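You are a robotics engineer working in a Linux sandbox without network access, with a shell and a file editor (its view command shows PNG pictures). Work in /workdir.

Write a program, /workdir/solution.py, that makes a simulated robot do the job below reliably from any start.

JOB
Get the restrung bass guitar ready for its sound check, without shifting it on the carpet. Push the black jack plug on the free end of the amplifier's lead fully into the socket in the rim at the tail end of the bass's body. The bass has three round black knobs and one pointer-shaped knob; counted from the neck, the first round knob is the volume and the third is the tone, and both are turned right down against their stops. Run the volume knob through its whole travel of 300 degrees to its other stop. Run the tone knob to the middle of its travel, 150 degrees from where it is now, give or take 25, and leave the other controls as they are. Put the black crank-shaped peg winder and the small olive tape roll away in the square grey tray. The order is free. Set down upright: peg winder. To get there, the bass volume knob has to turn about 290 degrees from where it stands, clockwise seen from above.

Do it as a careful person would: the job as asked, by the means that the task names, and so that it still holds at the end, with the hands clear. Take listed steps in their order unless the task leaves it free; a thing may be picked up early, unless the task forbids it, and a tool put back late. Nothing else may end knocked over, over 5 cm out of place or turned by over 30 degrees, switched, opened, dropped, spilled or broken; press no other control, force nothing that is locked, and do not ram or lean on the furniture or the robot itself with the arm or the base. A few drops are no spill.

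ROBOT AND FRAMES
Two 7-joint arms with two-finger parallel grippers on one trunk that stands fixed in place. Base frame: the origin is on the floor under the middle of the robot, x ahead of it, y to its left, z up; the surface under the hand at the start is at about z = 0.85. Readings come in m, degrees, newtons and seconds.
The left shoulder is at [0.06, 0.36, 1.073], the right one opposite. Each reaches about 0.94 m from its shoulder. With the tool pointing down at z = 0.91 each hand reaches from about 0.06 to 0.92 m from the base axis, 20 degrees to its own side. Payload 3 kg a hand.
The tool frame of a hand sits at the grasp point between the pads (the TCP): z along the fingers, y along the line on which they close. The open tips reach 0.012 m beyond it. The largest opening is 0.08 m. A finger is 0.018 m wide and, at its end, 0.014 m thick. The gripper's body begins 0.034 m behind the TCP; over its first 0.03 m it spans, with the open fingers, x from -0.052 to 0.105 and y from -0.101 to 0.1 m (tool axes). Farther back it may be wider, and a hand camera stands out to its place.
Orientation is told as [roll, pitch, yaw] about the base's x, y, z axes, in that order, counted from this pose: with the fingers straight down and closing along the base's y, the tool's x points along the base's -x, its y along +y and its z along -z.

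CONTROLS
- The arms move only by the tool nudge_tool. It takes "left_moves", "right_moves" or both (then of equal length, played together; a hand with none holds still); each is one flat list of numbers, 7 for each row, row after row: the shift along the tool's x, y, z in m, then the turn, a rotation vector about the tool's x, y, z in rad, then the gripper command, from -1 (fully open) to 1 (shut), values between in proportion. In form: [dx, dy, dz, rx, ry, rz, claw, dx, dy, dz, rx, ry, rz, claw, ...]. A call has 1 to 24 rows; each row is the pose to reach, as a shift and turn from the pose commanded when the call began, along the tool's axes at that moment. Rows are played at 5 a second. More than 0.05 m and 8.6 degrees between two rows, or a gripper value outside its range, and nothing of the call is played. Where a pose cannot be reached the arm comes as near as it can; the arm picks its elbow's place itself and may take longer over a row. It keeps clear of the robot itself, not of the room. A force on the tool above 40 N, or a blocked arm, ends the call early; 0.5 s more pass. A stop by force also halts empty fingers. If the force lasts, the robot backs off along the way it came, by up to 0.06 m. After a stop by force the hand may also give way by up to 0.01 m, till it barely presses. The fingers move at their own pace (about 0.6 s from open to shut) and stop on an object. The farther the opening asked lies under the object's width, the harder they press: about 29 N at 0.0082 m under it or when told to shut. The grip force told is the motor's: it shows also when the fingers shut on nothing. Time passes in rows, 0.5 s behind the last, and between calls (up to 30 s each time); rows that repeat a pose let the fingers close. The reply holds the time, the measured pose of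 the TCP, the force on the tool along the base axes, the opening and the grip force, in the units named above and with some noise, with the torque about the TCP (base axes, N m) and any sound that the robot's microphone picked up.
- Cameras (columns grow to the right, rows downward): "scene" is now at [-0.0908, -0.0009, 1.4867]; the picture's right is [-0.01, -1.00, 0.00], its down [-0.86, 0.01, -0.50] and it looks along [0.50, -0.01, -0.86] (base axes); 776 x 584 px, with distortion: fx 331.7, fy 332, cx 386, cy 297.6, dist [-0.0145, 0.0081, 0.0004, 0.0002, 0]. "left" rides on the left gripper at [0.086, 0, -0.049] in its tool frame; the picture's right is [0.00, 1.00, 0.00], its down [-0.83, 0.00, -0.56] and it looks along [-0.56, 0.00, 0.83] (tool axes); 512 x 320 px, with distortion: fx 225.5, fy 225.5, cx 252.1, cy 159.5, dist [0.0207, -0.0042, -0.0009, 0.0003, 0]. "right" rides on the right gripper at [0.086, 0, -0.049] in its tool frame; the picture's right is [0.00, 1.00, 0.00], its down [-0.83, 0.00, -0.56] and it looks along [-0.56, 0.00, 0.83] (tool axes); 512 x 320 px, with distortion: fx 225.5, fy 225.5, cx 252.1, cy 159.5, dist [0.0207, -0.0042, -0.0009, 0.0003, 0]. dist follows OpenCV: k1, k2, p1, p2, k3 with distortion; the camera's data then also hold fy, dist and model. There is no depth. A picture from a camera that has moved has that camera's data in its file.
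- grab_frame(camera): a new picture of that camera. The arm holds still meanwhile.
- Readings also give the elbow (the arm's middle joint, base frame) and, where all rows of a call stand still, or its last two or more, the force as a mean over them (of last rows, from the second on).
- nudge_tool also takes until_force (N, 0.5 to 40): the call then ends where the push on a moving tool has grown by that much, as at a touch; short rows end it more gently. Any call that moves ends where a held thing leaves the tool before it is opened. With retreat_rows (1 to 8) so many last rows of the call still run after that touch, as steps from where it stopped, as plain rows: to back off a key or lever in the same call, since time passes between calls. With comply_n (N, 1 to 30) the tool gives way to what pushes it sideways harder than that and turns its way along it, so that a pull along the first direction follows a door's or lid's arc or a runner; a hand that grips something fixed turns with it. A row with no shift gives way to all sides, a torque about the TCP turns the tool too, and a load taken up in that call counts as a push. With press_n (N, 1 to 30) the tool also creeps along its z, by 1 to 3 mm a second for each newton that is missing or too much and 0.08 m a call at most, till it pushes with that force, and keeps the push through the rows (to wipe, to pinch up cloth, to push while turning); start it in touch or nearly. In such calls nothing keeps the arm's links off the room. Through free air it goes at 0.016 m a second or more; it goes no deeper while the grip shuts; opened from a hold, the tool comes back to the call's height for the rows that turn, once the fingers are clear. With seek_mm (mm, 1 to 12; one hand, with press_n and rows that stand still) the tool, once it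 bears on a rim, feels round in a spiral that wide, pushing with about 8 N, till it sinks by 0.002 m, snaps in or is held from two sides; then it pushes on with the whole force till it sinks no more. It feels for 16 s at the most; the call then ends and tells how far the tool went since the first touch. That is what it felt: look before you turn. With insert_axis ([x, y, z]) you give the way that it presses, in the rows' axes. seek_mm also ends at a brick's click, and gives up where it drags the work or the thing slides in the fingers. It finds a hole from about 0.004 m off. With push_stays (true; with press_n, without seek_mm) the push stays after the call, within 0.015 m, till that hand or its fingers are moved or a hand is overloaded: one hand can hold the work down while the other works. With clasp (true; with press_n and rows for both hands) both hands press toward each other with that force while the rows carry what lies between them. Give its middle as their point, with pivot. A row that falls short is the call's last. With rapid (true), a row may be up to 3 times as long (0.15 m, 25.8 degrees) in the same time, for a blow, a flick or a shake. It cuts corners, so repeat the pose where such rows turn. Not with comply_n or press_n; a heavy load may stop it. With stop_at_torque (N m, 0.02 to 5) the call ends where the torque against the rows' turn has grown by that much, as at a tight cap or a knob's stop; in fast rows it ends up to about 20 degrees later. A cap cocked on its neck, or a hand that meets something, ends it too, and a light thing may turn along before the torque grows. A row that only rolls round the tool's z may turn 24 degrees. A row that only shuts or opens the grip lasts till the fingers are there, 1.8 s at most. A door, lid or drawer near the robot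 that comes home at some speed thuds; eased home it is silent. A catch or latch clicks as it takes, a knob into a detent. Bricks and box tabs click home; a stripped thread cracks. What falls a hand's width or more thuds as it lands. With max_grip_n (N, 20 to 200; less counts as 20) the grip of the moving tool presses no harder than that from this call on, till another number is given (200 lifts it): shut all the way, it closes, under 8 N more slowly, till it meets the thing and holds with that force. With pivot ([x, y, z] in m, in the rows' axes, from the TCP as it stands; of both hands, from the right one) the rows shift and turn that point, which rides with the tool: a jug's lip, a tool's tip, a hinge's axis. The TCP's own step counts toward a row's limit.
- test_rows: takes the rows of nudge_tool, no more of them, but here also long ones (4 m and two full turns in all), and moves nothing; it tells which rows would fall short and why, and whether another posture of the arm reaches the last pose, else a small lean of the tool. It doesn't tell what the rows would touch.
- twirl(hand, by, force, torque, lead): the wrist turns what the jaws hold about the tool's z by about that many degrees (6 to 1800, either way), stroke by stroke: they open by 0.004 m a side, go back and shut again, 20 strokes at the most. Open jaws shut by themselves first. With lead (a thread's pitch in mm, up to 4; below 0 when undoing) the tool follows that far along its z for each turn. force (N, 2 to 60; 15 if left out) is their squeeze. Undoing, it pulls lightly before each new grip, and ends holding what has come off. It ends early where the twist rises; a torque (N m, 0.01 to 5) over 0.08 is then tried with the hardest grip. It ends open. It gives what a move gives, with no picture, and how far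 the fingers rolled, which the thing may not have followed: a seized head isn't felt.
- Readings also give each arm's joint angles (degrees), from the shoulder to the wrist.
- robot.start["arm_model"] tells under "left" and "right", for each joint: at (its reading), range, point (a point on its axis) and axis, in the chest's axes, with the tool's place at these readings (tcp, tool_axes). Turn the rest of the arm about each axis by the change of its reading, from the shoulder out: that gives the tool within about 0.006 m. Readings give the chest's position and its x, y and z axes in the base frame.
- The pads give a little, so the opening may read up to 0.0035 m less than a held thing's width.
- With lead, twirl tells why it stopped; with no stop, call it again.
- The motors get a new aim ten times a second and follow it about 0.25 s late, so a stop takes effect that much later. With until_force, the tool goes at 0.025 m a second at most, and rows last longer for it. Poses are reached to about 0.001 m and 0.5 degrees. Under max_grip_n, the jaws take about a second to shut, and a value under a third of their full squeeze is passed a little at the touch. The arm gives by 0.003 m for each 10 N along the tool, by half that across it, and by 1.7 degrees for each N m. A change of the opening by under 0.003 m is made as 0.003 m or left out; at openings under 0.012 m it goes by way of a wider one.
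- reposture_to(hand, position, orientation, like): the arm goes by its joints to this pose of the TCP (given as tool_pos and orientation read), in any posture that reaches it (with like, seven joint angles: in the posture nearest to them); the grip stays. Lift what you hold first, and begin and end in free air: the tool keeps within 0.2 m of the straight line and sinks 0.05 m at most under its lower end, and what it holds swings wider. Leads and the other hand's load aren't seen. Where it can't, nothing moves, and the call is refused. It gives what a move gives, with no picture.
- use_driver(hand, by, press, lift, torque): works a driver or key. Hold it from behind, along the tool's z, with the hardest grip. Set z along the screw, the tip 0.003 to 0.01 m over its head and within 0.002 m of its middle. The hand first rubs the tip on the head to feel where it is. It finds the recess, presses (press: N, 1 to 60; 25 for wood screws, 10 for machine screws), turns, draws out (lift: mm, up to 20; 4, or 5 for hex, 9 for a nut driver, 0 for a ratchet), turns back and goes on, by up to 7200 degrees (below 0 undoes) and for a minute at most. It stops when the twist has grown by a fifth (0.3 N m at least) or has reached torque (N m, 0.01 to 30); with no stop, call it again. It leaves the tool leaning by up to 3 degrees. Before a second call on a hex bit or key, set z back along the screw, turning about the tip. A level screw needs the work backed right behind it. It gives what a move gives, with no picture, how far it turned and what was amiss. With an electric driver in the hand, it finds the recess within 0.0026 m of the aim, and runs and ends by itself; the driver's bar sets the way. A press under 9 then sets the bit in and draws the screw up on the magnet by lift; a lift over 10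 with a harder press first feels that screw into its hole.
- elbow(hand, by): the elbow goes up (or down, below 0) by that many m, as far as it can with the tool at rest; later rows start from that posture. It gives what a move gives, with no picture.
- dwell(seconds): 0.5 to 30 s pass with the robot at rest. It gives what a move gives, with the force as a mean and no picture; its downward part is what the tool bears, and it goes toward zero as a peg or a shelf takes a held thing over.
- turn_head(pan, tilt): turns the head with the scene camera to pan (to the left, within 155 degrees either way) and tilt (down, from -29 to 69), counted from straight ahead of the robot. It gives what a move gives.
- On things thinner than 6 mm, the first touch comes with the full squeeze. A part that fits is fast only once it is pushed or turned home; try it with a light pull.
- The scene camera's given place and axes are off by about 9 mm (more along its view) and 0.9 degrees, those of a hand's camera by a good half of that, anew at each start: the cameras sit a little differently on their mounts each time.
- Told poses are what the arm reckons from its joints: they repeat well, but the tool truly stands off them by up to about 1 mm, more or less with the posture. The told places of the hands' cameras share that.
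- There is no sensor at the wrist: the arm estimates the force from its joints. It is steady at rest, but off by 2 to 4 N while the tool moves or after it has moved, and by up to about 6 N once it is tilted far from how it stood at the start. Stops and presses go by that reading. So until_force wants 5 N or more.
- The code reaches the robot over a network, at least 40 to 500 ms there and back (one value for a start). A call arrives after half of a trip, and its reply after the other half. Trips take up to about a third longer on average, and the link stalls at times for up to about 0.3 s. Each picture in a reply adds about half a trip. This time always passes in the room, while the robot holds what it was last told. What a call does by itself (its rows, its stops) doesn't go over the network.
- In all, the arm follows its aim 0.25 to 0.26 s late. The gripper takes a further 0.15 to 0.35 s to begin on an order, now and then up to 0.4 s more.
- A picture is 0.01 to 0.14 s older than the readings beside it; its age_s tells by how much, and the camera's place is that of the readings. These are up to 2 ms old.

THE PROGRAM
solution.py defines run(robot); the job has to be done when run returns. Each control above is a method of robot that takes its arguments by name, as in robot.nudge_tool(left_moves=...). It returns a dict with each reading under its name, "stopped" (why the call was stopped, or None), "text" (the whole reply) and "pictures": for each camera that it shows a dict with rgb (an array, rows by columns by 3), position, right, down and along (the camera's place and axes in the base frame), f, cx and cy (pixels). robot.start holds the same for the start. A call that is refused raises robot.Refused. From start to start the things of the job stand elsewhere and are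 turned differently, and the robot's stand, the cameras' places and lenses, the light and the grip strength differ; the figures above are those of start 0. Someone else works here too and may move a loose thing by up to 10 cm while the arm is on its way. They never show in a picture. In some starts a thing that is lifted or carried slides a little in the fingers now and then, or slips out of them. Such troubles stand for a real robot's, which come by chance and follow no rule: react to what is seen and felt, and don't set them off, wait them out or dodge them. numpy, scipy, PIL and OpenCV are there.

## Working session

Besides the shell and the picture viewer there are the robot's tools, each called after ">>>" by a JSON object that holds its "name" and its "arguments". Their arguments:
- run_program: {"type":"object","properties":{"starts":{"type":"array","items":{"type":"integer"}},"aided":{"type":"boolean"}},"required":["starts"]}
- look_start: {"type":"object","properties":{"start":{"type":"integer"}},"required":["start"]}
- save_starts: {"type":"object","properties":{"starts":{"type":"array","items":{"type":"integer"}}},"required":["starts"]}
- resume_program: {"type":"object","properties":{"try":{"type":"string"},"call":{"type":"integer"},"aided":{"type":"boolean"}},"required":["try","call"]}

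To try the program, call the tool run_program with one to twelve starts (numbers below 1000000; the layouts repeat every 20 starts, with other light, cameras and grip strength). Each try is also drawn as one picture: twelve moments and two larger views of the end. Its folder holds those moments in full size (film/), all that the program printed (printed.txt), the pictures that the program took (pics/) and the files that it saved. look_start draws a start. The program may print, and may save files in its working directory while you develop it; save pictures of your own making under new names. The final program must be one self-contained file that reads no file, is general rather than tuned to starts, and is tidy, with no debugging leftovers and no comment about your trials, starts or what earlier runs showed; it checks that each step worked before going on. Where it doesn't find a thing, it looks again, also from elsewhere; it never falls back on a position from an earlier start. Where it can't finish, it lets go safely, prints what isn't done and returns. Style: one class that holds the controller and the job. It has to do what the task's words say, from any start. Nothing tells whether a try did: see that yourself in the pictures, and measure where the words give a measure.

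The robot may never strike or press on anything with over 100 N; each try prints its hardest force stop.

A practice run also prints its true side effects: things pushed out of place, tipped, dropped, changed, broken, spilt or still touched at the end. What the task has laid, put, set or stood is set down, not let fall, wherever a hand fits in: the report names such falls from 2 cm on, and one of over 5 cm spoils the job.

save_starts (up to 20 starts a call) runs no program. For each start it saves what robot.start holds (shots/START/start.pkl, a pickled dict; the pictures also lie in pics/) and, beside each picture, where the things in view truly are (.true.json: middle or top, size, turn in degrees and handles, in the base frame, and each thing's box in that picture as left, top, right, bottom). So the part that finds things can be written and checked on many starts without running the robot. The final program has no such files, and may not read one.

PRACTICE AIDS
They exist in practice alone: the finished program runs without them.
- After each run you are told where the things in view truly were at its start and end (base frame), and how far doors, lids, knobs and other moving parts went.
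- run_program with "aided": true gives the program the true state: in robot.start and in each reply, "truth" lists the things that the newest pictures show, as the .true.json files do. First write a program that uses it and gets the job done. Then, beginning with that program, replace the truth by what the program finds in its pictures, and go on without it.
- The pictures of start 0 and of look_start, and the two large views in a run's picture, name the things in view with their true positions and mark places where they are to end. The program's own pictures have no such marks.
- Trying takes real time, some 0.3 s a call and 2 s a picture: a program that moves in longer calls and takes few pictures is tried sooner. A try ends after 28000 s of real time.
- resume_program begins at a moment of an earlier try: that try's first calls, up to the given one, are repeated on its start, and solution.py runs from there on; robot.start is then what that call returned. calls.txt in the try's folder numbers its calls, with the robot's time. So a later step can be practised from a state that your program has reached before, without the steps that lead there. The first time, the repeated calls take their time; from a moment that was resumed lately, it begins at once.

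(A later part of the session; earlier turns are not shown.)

```bash
cd /workdir/dev; wc -l src/*.py; cat build.sh; cat src/a_head.py
```

```text
  151 src/a_head.py
  156 src/b_move.py
  276 src/c_see.py
  587 src/d_job.py
   50 src/z_debug.py
 1220 total
#!/bin/bash
# build.sh [final | extra python appended to the dev build]
cd /workdir/dev/src
if [ "$1" = final ]; then cat a_head.py b_move.py c_see.py d_job.py > ../../solution.py; else cat a_head.py b_move.py c_see.py d_job.py z_debug.py > ../../solution.py; echo "$1" >> ../../solution.py; fi
python3 -m py_compile ../../solution.py
"""Get the bass ready for its sound check: tidy up, set two knobs and plug the lead in.

Things are found by fitting their shapes to pictures from the right hand's camera, whose mount is
calibrated on the grain of the bench. Lengths are in metres, angles in degrees, forces in newtons.
"""
from contextlib import suppress
from itertools import product
from types import SimpleNamespace

import cv2
import numpy as np
from scipy.optimize import least_squares
from scipy.spatial import ConvexHull
from scipy.spatial.transform import Rotation

UP = np.array([0.0, 0.0, 1.0])
FINGERS_DOWN = np.diag([-1.0, 1.0, -1.0])
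BENCH, BENCH_EDGE = 0.85, 0.24


def turned(vector):
    """The rotation matrix for a rotation vector in degrees."""
    return Rotation.from_rotvec(np.asarray(vector, float), degrees=True).as_matrix()


def facing(yaw, pitch=0.0, roll=0.0):
    """The tool's axes for an orientation as the robot tells it."""
    return Rotation.from_euler("xyz", [roll, pitch, yaw], degrees=True).as_matrix() @ FINGERS_DOWN


def attitude_of(pose):
    """The axes of a thing at a pose (x, y, z, yaw, pitch, roll); the last two may be left out."""
    return Rotation.from_euler("ZYX", [*pose[3:], 0, 0][:3], degrees=True).as_matrix()


def placed(points, pose):
    return points @ attitude_of(pose).T + pose[:3]


def heading(vector):
    return np.degrees(np.arctan2(vector[1], vector[0]))


def wrapped(angle, period=360):
    return (angle + period / 2) % period - period / 2


def ramp(value, zero, one):
    return np.clip((value - zero) / (one - zero), 0, 1)


def block(*spans):
    """The corners of a box, given its spans along x, y and z."""
    return np.array(list(product(*spans)), float)


def rod(profile, at=(0, 0, 0), along_x=False):
    """Points on a round part, given as (distance along its axis, radius) pairs."""
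    angles = np.radians(np.arange(0, 360, 15))
    points = np.array([(r * np.cos(a), r * np.sin(a), t) for t, r in profile for a in angles])
    return (points[:, [2, 0, 1]] if along_x else points) + at


def shape(looks, cell, symmetry=360, tint=None, leans=False):
    """A thing as convex parts, listed under the look that they have in a picture."""
    return SimpleNamespace(looks=looks, cell=cell, symmetry=symmetry, tint=tint, leans=leans,
                           parts=next(iter(looks.values())))


# The things, each in a frame of its own that lies on the bench.
TAPE_WIDTH, TAPE_HEIGHT = 0.027, 0.018
TAPE = shape({"roll": [rod([(0, TAPE_WIDTH / 2), (TAPE_HEIGHT, TAPE_WIDTH / 2)])]}, 0.003, 0, "olive")

# The winder's z runs up its handle, and its head lies towards -x.
HANDLE_WIDTH, HANDLE_GRIP, HEAD_WIDTH = 0.0135, 0.06, 0.026
HEAD = block((-0.036, -0.009), (-0.0065, 0.0065), (0, 0.02))
CRANK = block((-0.03, 0.006), (-0.0042, 0.0042), (0.02, 0.0245))
HANDLE = rod([(0.0245, 0.0048), (0.065, 0.0065), (0.074, 0.0045)])
WINDER = shape({"glossy": [HEAD, CRANK, HANDLE], "black": [HANDLE]}, 0.003)
# Fallen, it rests one of four ways round; its frame then lies under the grip, with x along the handle to the crank.
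FALLEN_WINDERS = [shape({"glossy": [part @ (turned([roll, 0, 0]) @ turned([0, -90, 0])).T + (HANDLE_GRIP, 0, height)
                                    for part in WINDER.parts]}, 0.003, leans=True)
                  for roll, height in ((90, 0.0065), (-90, 0.0065), (180, 0.0065), (0, 0.036))]

TRAY_HALF, TRAY_HEIGHT, TRAY_FLOOR, TRAY_WALL = np.array([0.0555, 0.0505]), 0.025, 0.004, 0.006
TRAY = shape({"grey": [np.vstack([rod([(0.014, 0.007), (TRAY_HEIGHT, 0.008)], (*(TRAY_HALF - 0.007) * side, 0))
                                  for side in product((-1, 1), repeat=2)])]}, 0.006, 180)

# The plug's x runs from the barrel's front along the pin.
PIN_LENGTH, BARREL_RADIUS = 0.0305, 0.0062
PIN = rod([(0, 0.003), (PIN_LENGTH, 0.003)], (0, 0, BARREL_RADIUS), along_x=True)
BARREL = rod([(-0.034, 0.0035), (-0.022, BARREL_RADIUS), (0, BARREL_RADIUS)], (0, 0, BARREL_RADIUS), along_x=True)
PLUG = shape({"foreign": [PIN, BARREL], "metal": [PIN]}, 0.002, tint="dim")

# The bass's frame lies under the tone knob, with y along the knobs towards the neck.
CAPS = {"volume": np.array([-0.009, 0.085, 0.0612]), "boost": np.array([0.0003, 0.043, 0.0575]),
        "tone": np.array([0.0, 0.0, 0.0545])}
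KNOB_WIDTH = 0.0256
KNOBS = shape({"fitting": [rod([(-0.014, 0.013), (-0.001, 0.011)], cap) for cap in CAPS.values()]
               + [rod([(-0.012, 0.011), (0, 0.006)], (-0.017, -0.0385, 0.05))]}, 0.003)

CAP = shape({"cap": [rod([(-0.0002, 0.008), (0, 0.008)])]}, 0.001, 0)
SOCKET = shape({"ring": [rod([(0, 0.0078), (0.0002, 0.0078)], along_x=True)]}, 0.002)
SOCKET_PLACE, SOCKET_YAW, SOCKET_RISE = np.array([0.035, -0.055, 0.0193]), 127.4, 3.3
BARE_TOP = np.array([-0.18, 0.075, 0.0475])

# The amplifier's frame lies under the middle of its front, with x into the cabinet.
AMPLIFIER = shape({"grille": [block((-0.005, 0.005), (-0.112, 0.112), (0.008, 0.168))]}, 0.008, 180)
HANGING_LEAD = np.array([(0, 0.09, 0.203), (-0.043, 0.09, 0.203), (-0.071, 0.091, 0.186), (-0.086, 0.094, 0.152),
                         (-0.103, 0.109, 0.09), (-0.121, 0.126, 0.03), (-0.141, 0.146, 0.003)])

# The hand in its tool frame, as boxes on the side of +y; the fingers are given from their pads.
PALM = np.array([[(-0.026, -1, -0.1), (0.026, 0.102, -0.034)], [(-0.054, -1, -0.1), (0.106, 0.02, -0.044)],
                 [(-0.055, -1, -0.3), (0.055, 0.055, -0.1)]])
FINGER = np.array([[(-0.009, 0, -0.012), (0.009, 0.015, 0.012)], [(-0.011, 0, -0.034), (0.011, 0.026, -0.012)]])
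SHOULDER = {"left": np.array([0.06, 0.36, 1.073]), "right": np.array([0.06, -0.36, 1.073])}
ARM_REACH = 0.71
HOME, HOME_JOINTS = (0.42, -0.45, 1.22), (-10, -25, 0, 115, 0, 90, -10)
OPEN = 0.08

SHAPES = {"amplifier": [AMPLIFIER], "bass": [KNOBS], "plug": [PLUG], "tray": [TRAY], "tape": [TAPE],
          "winder": [WINDER, *FALLEN_WINDERS]}
WIDTHS = {"tape": (TAPE_WIDTH, TAPE_HEIGHT), "winder": (HANDLE_WIDTH, HEAD_WIDTH),
          "plug": (2 * BARREL_RADIUS,), "knob": (KNOB_WIDTH,)}

VOLUME_TURN, TONE_TURN = 300, 150
CRUISE = BENCH + 0.11
CARRY = {"tape": 0.04, "winder": 0.048}
GOOD_FIT = 0.5
TOO_RISKY = 35
SURVEY = [((0.40, -0.66, 1.16), (0, 10)), ((0.52, -0.66, 1.12), (0, -22)), ((0.55, -0.50, 1.16), (-70, 10)),
          ((0.52, -0.20, 1.15), (0, 10)), ((0.55, -0.45, 1.15), (90, 15))]
REGIONS = {"amplifier": ((0.8, -0.65), 0.3), "bass": ((0.65, -0.2), 0.3), "plug": ((0.6, -0.4), 0.35),
           "tray": ((0.55, -0.6), 0.4), "tape": ((0.55, -0.6), 0.4), "winder": ((0.55, -0.6), 0.4)}
FARTHER_SURVEY = [((0.45, -0.85, 1.12), (-30, 0)), ((0.50, -0.60, 1.10), (140, 10)), ((0.55, -0.40, 1.10), (20, -10)),
                  ((0.55, -0.02, 1.15), (40, 0))]


class SoundCheck:
    """The controller and the job."""

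    def __init__(self, robot):
        self.robot = robot
        self.state = dict(robot.start)
        self.opening = {"left": OPEN, "right": OPEN}
        self.mount = np.zeros(6)
        self.wood = None
        self.calibrated, self.matches = [], []
        self.things = {}
        self.held = None
```

```bash
cd /workdir/dev; cat src/b_move.py; cat src/c_see.py
```

```text
    # Moving

    def pose(self, hand="right"):
        roll, pitch, yaw = self.state[f"{hand}_orientation"]
        return np.array(self.state[f"{hand}_tool_pos"], float), facing(yaw, pitch, roll)

    def nudge(self, steps, hand="right", **options):
        """Play rows of shifts and turns (in radians) along the tool's axes; true if nothing stopped them."""
        claw = 1 - 2 * self.opening[hand] / OPEN
        rows = [float(value) for step in steps for value in (*step, claw)]
        self.state.update(self.robot.nudge_tool(**{f"{hand}_moves": rows}, **options))
        return not self.state["stopped"] and "out of reach" not in self.state["text"]

    def grip(self, opening, hand="right", **options):
        self.opening[hand] = opening
        self.nudge(np.zeros((1, 6)), hand, **options)

    def holding(self):
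        return self.state["right_finger_gap"] > 0.004 and "left the tool" not in self.state["text"]

    def gripping(self, name):
        return self.holding() and any(-0.005 < self.state["right_finger_gap"] - width < 0.003 for width in WIDTHS[name])

    @staticmethod
    def relative(poses, origin):
        place, axes = origin
        return [[*(p - place) @ axes, *Rotation.from_matrix(axes.T @ a).as_rotvec()] for p, a in poses]

    @staticmethod
    def lean_and_yaw(place, axes, hand="right"):
        """Split the tool's axes into a lean and a yaw, counted the way round that the wrist can go."""
        normal = np.cross(UP, -axes[:, 2])
        lean = normal * np.degrees(np.arctan2(np.linalg.norm(normal), -axes[2, 2])) / (np.linalg.norm(normal) + 1e-12)
        middle = heading(place - SHOULDER[hand]) + 45
        return lean, middle + wrapped(heading((turned(-lean) @ axes @ FINGERS_DOWN)[:, 0]) - middle)

    def route(self, stops, step, hand="right"):
        """Evenly spaced poses along straight lines from stop to stop."""
        poses = []
        for (p0, a0), (p1, a1) in zip(stops, stops[1:]):
            (lean0, yaw0), (lean1, yaw1) = self.lean_and_yaw(p0, a0, hand), self.lean_and_yaw(p1, a1, hand)
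            turn = np.linalg.norm(lean1 - lean0) + abs(yaw1 - yaw0)
            count = max(1, int(np.ceil(max(np.linalg.norm(p1 - p0) / step, turn / 7.5))))
            poses += [(p0 + t * (p1 - p0), turned(lean0 + t * (lean1 - lean0)) @ facing(yaw0 + t * (yaw1 - yaw0)))
                      for t in np.arange(1, count + 1) / count]
        return poses

    def go(self, *stops, hand="right", step=0.04, **options):
        """Move through the stops in straight lines; true if the tool got to the last one."""
        origin = self.pose(hand)
        poses = self.route([origin, *stops], step, hand)
        for first in range(0, len(poses), 22):
            batch = poses[first:first + 22]
            if not self.nudge(self.relative(batch, origin), hand, **options):
                break
            origin = batch[-1]
        return np.linalg.norm(self.pose(hand)[0] - stops[-1][0]) < 0.004

    def rise(self, height, hand="right", **options):
        place, axes = self.pose(hand)
        return place[2] > height - 0.002 or self.go((np.array([*place[:2], height]), axes), hand=hand, **options)

    @staticmethod
    def stretch(places, axes):
        """How far the right wrist is from its shoulder at one pose of the tool or at many."""
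        wrist = places - 0.21 * axes[..., 2] - SHOULDER["right"]
        along = (wrist * axes[..., 2]).sum(-1)
        return np.hypot(along, np.sqrt((wrist ** 2).sum(-1) - along ** 2) - 0.088)

    def leant(self, place, axes, about=None, pivot=None):
        """A pose, leant by as little as keeps the arm from stretching: towards the shoulder, or about an axis."""
        about = turned(heading(place - SHOULDER["right"]) * UP)[:, 1] if about is None else about
        pivot = place if pivot is None else pivot
        turns = [turned(angle * about) for angle in sorted(range(-18, 19, 2), key=abs)]
        poses = [(pivot + turn @ (place - pivot), turn @ axes) for turn in turns]
        return next((pose for pose in poses if self.stretch(*pose) < ARM_REACH), (place, axes))

    def in_reach(self, *stops):
        origin = self.pose()
        poses = self.route([origin, *stops], 0.04)
        rows = [float(value) for row in self.relative(poses[::-(len(poses) // 20 + 1)][::-1], origin)
                for value in (*row, -1)]
        return "fall short" not in self.robot.test_rows(right_moves=rows)["text"]

    def unwind(self):
        """Bring the right arm back to its usual posture if its upper arm has wound round on the way."""
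        if abs(self.state["right_joint angles"][2]) > 75 and self.travel(np.array(HOME), facing(0)):
            with suppress(self.robot.Refused):
                self.state.update(self.robot.reposture_to(hand="right", position=list(HOME), orientation=[0, 0, 0],
                                                          like=list(HOME_JOINTS)))

    # Keeping clear

    @staticmethod
    def lattice(low, high, step):
        """Points on the faces of a box."""
        points = block(*(np.linspace(a, b, int((b - a) / step) + 2) for a, b in zip(low, high)))
        return points[(np.isclose(points, low) | np.isclose(points, high)).any(1)]

    def obstacles(self, without=()):
        """Points on the things that the hand has to keep off."""
        clouds = [np.array([[9.0, 9.0, 9.0]])]
        for name, thing in self.things.items():
            if name == self.held or name in without or name == "plug":
                continue
            if name == "amplifier":
                points = np.vstack([self.lattice((0, -0.115, 0), (0.04, 0.115, 0.28), 0.025),
                                    self.lattice((-0.02, -0.09, 0.19), (0, 0.09, 0.215), 0.025),
                                    *map(np.linspace, HANGING_LEAD, HANGING_LEAD[1:], [6] * 6)])
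            elif name == "bass":
                points = self.lattice((-0.27, -0.07, 0.04), (0.05, -0.04, 0.055), 0.02)
            elif name == "tray":
                points = self.lattice((*TRAY_WALL / 2 - TRAY_HALF, 0), (*TRAY_HALF - TRAY_WALL / 2, TRAY_HEIGHT), 0.01)
                points = points[(points[:, 2] > 0.01) & (abs(points[:, :2]) > TRAY_HALF - TRAY_WALL).any(1)]
            else:
                parts = [part[::len(part) // 24 + 1] for part in thing.model.parts]
                points = np.vstack(parts + [(part + part[::-1]) / 2 for part in parts])
            clouds.append(points @ thing.axes.T + thing.place)
        return np.vstack(clouds)

    def hazard(self, poses, opening, obstacles, margin=0.02):
        """A cost for each pose of the right hand, from how near it is to things and to the arm's limits."""
        places, axes = (np.array(column) for column in zip(*poses))
        room = np.full(len(places), 1.0)
        near = obstacles[np.linalg.norm(obstacles[:, :2] - places[:, :2].mean(0), axis=1)
                         < np.ptp(places[:, :2], axis=0).max() + 0.3]
        local = ((near - places[:, None]) @ axes).astype(np.float32)
        local[..., 1] = abs(local[..., 1])
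        for low, high in [*PALM, *FINGER + [0, opening / 2, 0]]:
            outside = np.maximum(low - local, local - high)
            distance = np.linalg.norm(np.maximum(outside, 0), axis=2) + np.minimum(outside.max(2), 0)
            room = np.minimum(room, distance.min(1, initial=1))
        corners = np.vstack([block((low[0], high[0]), (-high[1], high[1]), (high[2],)) for low, high in PALM])
        height = (places[:, 2:] + axes[:, 2] @ corners.T).min(1) - BENCH
        stretch = self.stretch(places, axes)
        twist = abs(wrapped(heading(axes[:, :, 1].T) - heading((places - SHOULDER["right"]).T) - 135))
        return (10 * np.maximum(1 - room / margin, 0) ** 2 + 2 * ramp(height, 0.03, 0.008) + (twist / 140) ** 4
                + 3 * ramp(stretch, ARM_REACH - 0.03, ARM_REACH) + 2 * ramp(stretch, 0.24, 0.205)
                + 100 * ((height < 0.006) | (stretch > ARM_REACH) | (stretch < 0.2) | (twist > 150)))

    def travel(self, place, axes):
        """Take the right hand to a pose by the least hazardous of a few ways; a load keeps its height."""
        if not self.held:
            self.rise(CRUISE)
        start, obstacles = self.pose(), self.obstacles()
        level = np.array([*place[:2], max(place[2], 0 if self.held else CRUISE)])
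        ways = [[(level, axes)]]
        shifts = [(-0.06, 0, 0), (-0.12, 0, 0), (0, 0.07, 0), (0, -0.07, 0), (0.06, 0, 0)]
        for shift in shifts + ([] if self.held else [(0, 0, 0.05), (-0.1, 0, 0.05)]):
            leave, arrive = (start[0] + shift, start[1]), (level + shift, axes)
            ways += [[leave, (level, axes)], [arrive, (level, axes)], [leave, arrive, (level, axes)]]
        opening = self.state["right_finger_gap"]
        way = min(ways, key=lambda stops: 0.4 * len(stops)
                  + self.hazard(self.route([start, *stops], 0.025), opening, obstacles).max())
        return self.go(*way, *([(place, axes)] if level[2] > place[2] else []), step=0.025 if self.held else 0.04)

    # Pictures

    def add_view(self, picture, gap):
        """Keep a picture of the hand camera, with a mask of what the fingers leave free."""
        left, _, right = np.linalg.svd(np.transpose([picture["right"], picture["down"], picture["along"]]))
        view = SimpleNamespace(
            rgb=np.asarray(picture["rgb"], np.uint8), place=np.array(picture["position"], float), axes=left @ right,
            lens=np.array([[picture["f"], 0, picture["cx"]], [0, picture.get("fy", picture["f"]), picture["cy"]],
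                           [0, 0, 1]], float),
            dist=np.array(picture.get("dist", [0] * 5), float), maps={}, grain=None)
        view.free = np.zeros(view.rgb.shape[:2], np.uint8)
        view.free[2:-2, 2:-2] = 1
        tool = view.axes @ np.array([[0, 1, 0], [-0.829, 0, -0.559], [-0.559, 0, 0.829]])
        for side in (-1, 1):
            finger = np.vstack([block((-0.011, 0.011), (gap / 2 - 0.005, gap / 2 + 0.018), (0.014,)),
                                block((-0.022, 0.014), (gap / 2 - 0.005, gap / 2 + 0.027), (-0.04,))])
            self.hide(view, view.place + (finger * [1, side, 1] - [0.086, 0, -0.049]) @ tool.T)
        return view

    def hide(self, view, points):
        cv2.fillConvexPoly(view.free, cv2.convexHull(self.project(view, points).astype(np.int32)), 0)

    def camera(self, view):
        """The camera's place and axes, corrected for how it sits on its mount."""
        return view.place + view.axes @ self.mount[:3], view.axes @ turned(self.mount[3:])

    def project(self, view, points):
        place, axes = self.camera(view)
        local = (points - place) @ axes
        x, y = (np.clip(local[..., k] / np.maximum(local[..., 2], 1e-3), -3, 3) for k in (0, 1))
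        k1, k2, p1, p2, k3 = view.dist
        r2 = np.minimum(x * x + y * y, 3)
        radial = 1 + r2 * (k1 + r2 * (k2 + r2 * k3))
        bent = np.stack([x * radial + 2 * p1 * x * y + p2 * (r2 + 2 * x * x),
                         y * radial + 2 * p2 * x * y + p1 * (r2 + 2 * y * y)], -1)
        return (bent * view.lens.diagonal()[:2] + view.lens[:2, 2]).astype(np.float32)

    def on_bench(self, view, rays):
        """Where rays, given in the camera's axes, meet the bench."""
        place, axes = self.camera(view)
        rays = rays @ axes.T
        return place + rays * ((BENCH - place[2]) / rays[:, 2:])

    def sample(self, view, image, points, outside=0):
        """The image's values at a two-dimensional array of points."""
        return cv2.remap(image, self.project(view, points), None, cv2.INTER_LINEAR, borderValue=outside)

    def grain(self, view):
        """Marks on the bench in a view: their places, descriptors and rays."""
        if view.grain is None:
            step = max(0.0005, (view.place[2] - BENCH) * 0.0031)
            corner = self.on_bench(view, np.array([[0, -0.1, 1.0]]))[0] - [260 * step, 260 * step, 0]
            grid = corner + np.moveaxis(np.mgrid[:520, :520, :1], 0, -1)[:, :, 0] * step
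            grey = cv2.GaussianBlur(view.rgb.mean(2).astype(np.float32), (0, 0), 0.7)
            grey = np.log(self.sample(view, grey, grid) + 10)
            grey = np.clip((grey - cv2.GaussianBlur(grey, (0, 0), 12)) * 400 + 128, 0, 255).astype(np.uint8)
            free = cv2.erode(self.sample(view, view.free, grid), np.ones((15, 15), np.uint8))
            marks, codes = cv2.SIFT_create(1500, contrastThreshold=0.01).detectAndCompute(grey, free)
            places = corner + np.array([(m.pt[1] - 0.25, m.pt[0] - 0.25, 0) for m in marks]).reshape(-1, 3) * step
            place, axes = self.camera(view)
            view.grain = places, codes, (places - place) @ axes
        return view.grain

    def calibrate(self, views):
        """Correct the camera's mount, so that the views agree about the marks on the bench."""
        for view in views:
            places, codes, rays = self.grain(view)
            for other in self.calibrated:
                other_places, other_codes, other_rays = other.grain
                if min(len(places), len(other_places)) < 10:
                    continue
                pairs = np.array([(a.queryIdx, a.trainIdx) for a, b in cv2.BFMatcher().knnMatch(codes, other_codes, 2)
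                                  if a.distance < 0.85 * b.distance], int).reshape(-1, 2)
                pairs = pairs[np.linalg.norm(places[pairs[:, 0]] - other_places[pairs[:, 1]], axis=1) < 0.025]
                if len(pairs) > 6:
                    pairs = pairs[::len(pairs) // 80 + 1]
                    self.matches.append((view, rays[pairs[:, 0]], other, other_rays[pairs[:, 1]]))
            self.calibrated.append(view)
        spread = np.repeat([0.005, 0.5], 3)

        def misfit(scaled):
            self.mount = scaled * spread
            return np.concatenate([0.3 * scaled] + [1000 * (self.on_bench(a, p) - self.on_bench(b, q))[:, :2].ravel()
                                                    for a, p, b, q in self.matches])
        for scale in (3, 1, 0.5):
            misfit(least_squares(misfit, self.mount / spread, loss="cauchy", f_scale=scale, xtol=1e-4).x)

    def learn_wood(self, views):
        """Take the bench's colour as the measure for all other colours."""
        pixels = np.concatenate([view.rgb[view.free > 0][::7] for view in views]).astype(np.float32)
        self.wood = np.median(pixels[pixels[:, 0] >= np.median(pixels[:, 0])], axis=0)

    def evidence(self, view, look):
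        """How far each pixel has a look, from 0 to 1."""
        if not view.maps:
            image = cv2.GaussianBlur(view.rgb.astype(np.float32), (0, 0), 0.6) / self.wood + 0.03
            span = int(0.02 * view.lens[0, 0] / max(view.place[2] - BENCH, 0.08)) * 2 + 1
            view.maps = self.looks(image, view.free, span)
        return view.maps[look]

    @staticmethod
    def looks(image, free, span):
        """A map for each look, from colours given as parts of the bench's; span is half a tray's width in pixels."""
        def blur(values, size):
            return cv2.GaussianBlur(values, (0, 0), size)

        def morph(values, operation, size):
            return cv2.morphologyEx(values, operation, np.ones((size, size)))
        red, green, blue = np.moveaxis(np.log(blur(image, 0.7)), 2, 0)
        light, hue, cool, leafy = (red + green + blue) / 3, blue - red, 2 * (blue - green), green - (red + blue) / 2
        shade = image[..., 2] / morph(image[..., 2], cv2.MORPH_CLOSE, 61)
        shine = image[..., 0] / morph(image[..., 0], cv2.MORPH_OPEN, 21)
        hollow = image[..., 0] / morph(image[..., 0], cv2.MORPH_CLOSE, 41)

        carpet = ramp(cool, 0.9, 1.15)
        grey = ramp(cool, 0.25, 0.5) * (1 - carpet)
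        black = ramp(shade * (1 + 0.5 * ramp(cool, 0.35, 0.55)), 0.65, 0.35) * (1 - carpet)
        olive = ramp(leafy, 0.05, 0.11) * ramp(leafy, 0.45, 0.35) * ramp(green - red, -0.08, -0.01)
        dim = ramp(light, -0.7, -1.1) * (1 - carpet)
        metal = np.maximum(ramp(shine, 1.7, 2.6) * ramp(blur(carpet, 8), 0.3, 0.5), grey * ramp(light, -1.1, -0.7))

        # Glossy black plastic is dark or glints on the wood; in the tray only its hue tells it from the shade.
        glint = morph(grey, cv2.MORPH_TOPHAT, 25) * morph(black, cv2.MORPH_DILATE, 7)
        on_wood = np.maximum(ramp(shade, 0.7, 0.4) * (1 - carpet), glint)
        plain = morph(ramp(grey, 0.8, 0.95) * free, cv2.MORPH_OPEN, 15)
        solid = morph(plain, cv2.MORPH_CLOSE, span)
        in_tray = solid * morph(morph(solid, cv2.MORPH_OPEN, span), cv2.MORPH_DILATE, span)
        tray_hue = blur(morph(blur(hue, 3), cv2.MORPH_DILATE, 15) * plain, 20) / (blur(plain, 20) + 1e-6)
        off_hue = ramp(tray_hue - blur(hue, 0.7), 0.035, 0.075) * ramp(shade, 1, 0.85) * (1 - olive)
        return {"black": black, "glossy": in_tray * off_hue + (1 - in_tray) * on_wood, "olive": olive,
                "roll": np.maximum(olive, black), "metal": metal, "grey": grey * ramp(light, -1.9, -1.5),
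                "grille": ramp(light, -0.55, -0.85) * ramp(cool, 0.3, 0.1), "dim": dim,
                "foreign": np.maximum.reduce([dim, grey, metal]), "fitting": np.maximum(black, grey),
                "cap": ramp(shade, 0.3, 0.7) * ramp(cool, 0.1, 0.3),
                "ring": np.maximum(ramp(cool, 0.2, 0.8), ramp(hollow, 0.6, 0.3))}

    # Finding things

    def probes(self, parts, cell):
        """Points well inside a shape, and points just around it."""
        corners = np.vstack(parts)
        pad = 4 * cell * (np.ptp(corners, axis=0) > 2 * cell)
        low, high = corners.min(0) - [*pad[:2], -cell / 2], corners.max(0) + pad
        points = block(*map(np.arange, low, high, (cell / 2, cell / 2, 2 * cell)))
        points = points[np.random.default_rng(0).permutation(len(points))[:20000]]
        hulls = [ConvexHull(part).equations for part in parts]
        depth = np.min([(points @ hull[:, :3].T + hull[:, 3]).max(1) for hull in hulls], axis=0)
        return points[depth < -0.3 * cell][:50], points[(depth > 1.5 * cell) & (depth < 3 * cell)][:70]

    def candidates(self, model, views, middle, reach):
        """Rough poses within reach of a place at which the views show the shape best."""
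        cell = model.cell
        margin = int(np.linalg.norm(np.vstack(model.parts)[:, :2], axis=1).max() / cell) + 8
        size = 2 * int(reach / cell) + 1
        corner = np.array([*middle[:2], 0]) - np.array([1, 1, 0]) * (size // 2 + margin) * cell
        grid = corner + np.moveaxis(np.mgrid[:size + 2 * margin, :size + 2 * margin, :1], 0, -1)[:, :, 0] * cell
        yaws = np.arange(0, model.symmetry or 1, min(15, 300 / margin))
        score = np.zeros((len(yaws), size, size), np.float32)
        for look, parts in model.looks.items():
            maps = [np.where(view.free, self.evidence(view, look), np.nan).astype(np.float32) for view in views]
            layers = {}
            for points, sign in zip(self.probes(parts, cell), (1, -1)):
                for point in points:
                    if point[2] not in layers:
                        level = grid + (middle[2] + point[2]) * UP
                        seen = [self.sample(view, image, level, np.nan) for view, image in zip(views, maps)]
                        count = np.isfinite(seen).sum(0)
                        blend = (np.fmin.reduce(seen) + np.nansum(seen, 0) / np.maximum(count, 1)) / 2
                        layers[point[2]] = np.where(count, blend, 0.3).astype(np.float32)
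                    offsets = (point[0] + 1j * point[1]) * np.exp(1j * np.radians(yaws)) / cell
                    for plane, offset in zip(score, offsets):
                        i, j = margin + round(offset.real), margin + round(offset.imag)
                        plane += sign / len(points) * layers[point[2]][i:i + size, j:j + size]
        poses = []
        for _ in range(4):
            k, i, j = np.unravel_index(score.argmax(), score.shape)
            poses.append(np.array([*grid[i + margin, j + margin, :2], middle[2], yaws[k]]))
            alike = abs(wrapped(yaws - yaws[k], model.symmetry or 360)) < 50
            score[alike, max(i - 8, 0):i + 9, max(j - 8, 0):j + 9] = -9
        return poses

    def outline(self, view, parts, pose, patch):
        """The mask of a posed shape in an enlarged patch of a view."""
        mask = np.zeros(patch.weight.shape, np.uint8)
        pixels = (self.project(view, placed(np.vstack(parts), pose)) - patch.corner + 0.5) * patch.zoom - 0.5
        for part in np.split((pixels * 16).astype(np.int32), np.cumsum([len(part) for part in parts[:-1]], dtype=int)):
            cv2.fillConvexPoly(mask, cv2.convexHull(part), 1, shift=4)
        return mask

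    def patch(self, view, look, parts, pose):
        """The part of a view around a posed shape, enlarged and weighted towards the look's edges."""
        pixels = self.project(view, placed(np.vstack(parts), pose))
        low = np.maximum(pixels.min(0) - 18, 0).astype(int)
        high = np.minimum(pixels.max(0) + 18, view.free.shape[::-1]).astype(int)
        if (high - low).min() < 20:
            return None
        zoom = int(np.clip(330 // (high - low).max(), 1, 6))

        def cut(image):
            return cv2.resize(image[low[1]:high[1], low[0]:high[0]].astype(np.float32), None, fx=zoom, fy=zoom)
        value, free = cut(self.evidence(view, look)), cut(view.free)
        local = cv2.GaussianBlur(value * free, (0, 0), 3 * zoom) / (cv2.GaussianBlur(free, (0, 0), 3 * zoom) + 1e-3)
        return SimpleNamespace(corner=low, zoom=zoom, cut=cut, value=value, free=free > 0.5,
                               weight=(value - 0.6 * local - 0.2) * free / zoom ** 2)

    def fit(self, model, views, pose, free=(0, 1, 3), rounds=2):
        """Change the free parts of a shape's pose until its outline lies on the pictures, and rate the result."""
        pose = start = np.pad(np.array(pose, float), (0, 6 - len(pose)))
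        patches = [(view, parts, self.patch(view, look, parts, pose))
                   for look, parts in model.looks.items() for view in views]
        patches = [entry for entry in patches if entry[2] is not None]
        corners = np.vstack(model.parts)
        centre = corners.mean(0)

        def cover(trial):
            return sum(float(np.vdot(self.outline(view, parts, trial, patch), patch.weight))
                       for view, parts, patch in patches)

        def stepped(axis, step):
            if axis < 3:
                return pose + np.eye(6)[axis] * step
            trial = pose + np.eye(6)[axis] * np.degrees(step / max(abs(corners - centre)[:, :2].max(), 0.015))
            trial[:3] += placed(centre, pose) - placed(centre, trial)
            return trial
        best, step = cover(pose), model.cell
        moves = list(product([axis for axis in free if axis < 3 or model.symmetry], (-1, 1)))
        for _ in range(60):
            score, trial = max(((cover(t), t) for t in (stepped(axis, sign * step) for axis, sign in moves)),
                               key=lambda entry: entry[0])
            if score > best:
                best, pose = score, trial
            elif step > 0.0002:
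                step /= 2
            else:
                break
        if rounds > 1 and abs(placed(corners, pose) - placed(corners, start)).max() > 0.003:
            return self.fit(model, views, pose, free, rounds - 1)
        return self.posed(model, pose, self.rate(model, patches, pose), best)

    @staticmethod
    def posed(model, pose, quality=0.0, cover=0.0):
        """A thing of some shape at a pose, with how well pictures have shown it there."""
        return SimpleNamespace(model=model, pose=np.array(pose), place=np.array(pose[:3]), yaw=wrapped(pose[3]),
                               axes=attitude_of(pose), quality=quality, cover=cover)

    def rate(self, model, patches, pose):
        """How much more the inside of the outline has the thing's look than its surroundings."""
        contrasts, tints = [], []
        for view, parts, patch in patches:
            mask = self.outline(view, parts, pose, patch)
            distance = cv2.distanceTransform(1 - mask, cv2.DIST_L2, 3) / patch.zoom
            inside, around = (mask > 0) & patch.free, (distance > 1.5) & (distance < 6) & patch.free
            pixels = self.project(view, placed(np.vstack(parts), pose))
            shown = ((pixels > 0) & (pixels < view.free.shape[::-1])).all(1).mean() * inside.sum() / (mask.sum() + 1)
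            if shown > 0.3 and around.any():
                contrasts.append(patch.value[inside].mean() - patch.value[around].mean())
                if parts is model.parts:
                    tints.append(patch.cut(self.evidence(view, model.tint))[inside].mean() if model.tint else 1)
        return float(np.mean(contrasts) * ramp(np.mean(tints), 0.08, 0.25)) if tints else 0.0

    def find(self, models, views, middle, reach, last=None):
        """The best fit of any of the shapes within reach of a place, or where the thing was last.

        A shape that may lean on something is free to tilt, given more than one view.
        """
        def worth(thing):
            return self.convincing(thing, reach), max(thing.cover, 0) * np.clip(thing.quality, 0, 0.75) ** 2
        fits = [self.fit(model, views, pose) for model in models
                for pose in self.candidates(model, views, np.asarray(middle, float), reach)]
        if last:
            fits.append(self.fit(last.model, views, last.pose))
        fits.sort(key=worth, reverse=True)
        if len(views) > 1 and (fits[0].model.leans or not self.convincing(fits[0], reach)):
            fits += [self.fit(thing.model, views, thing.pose, range(6), 3) for thing in fits[:4] if thing.model.leans]
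        return max(fits, key=worth)
```

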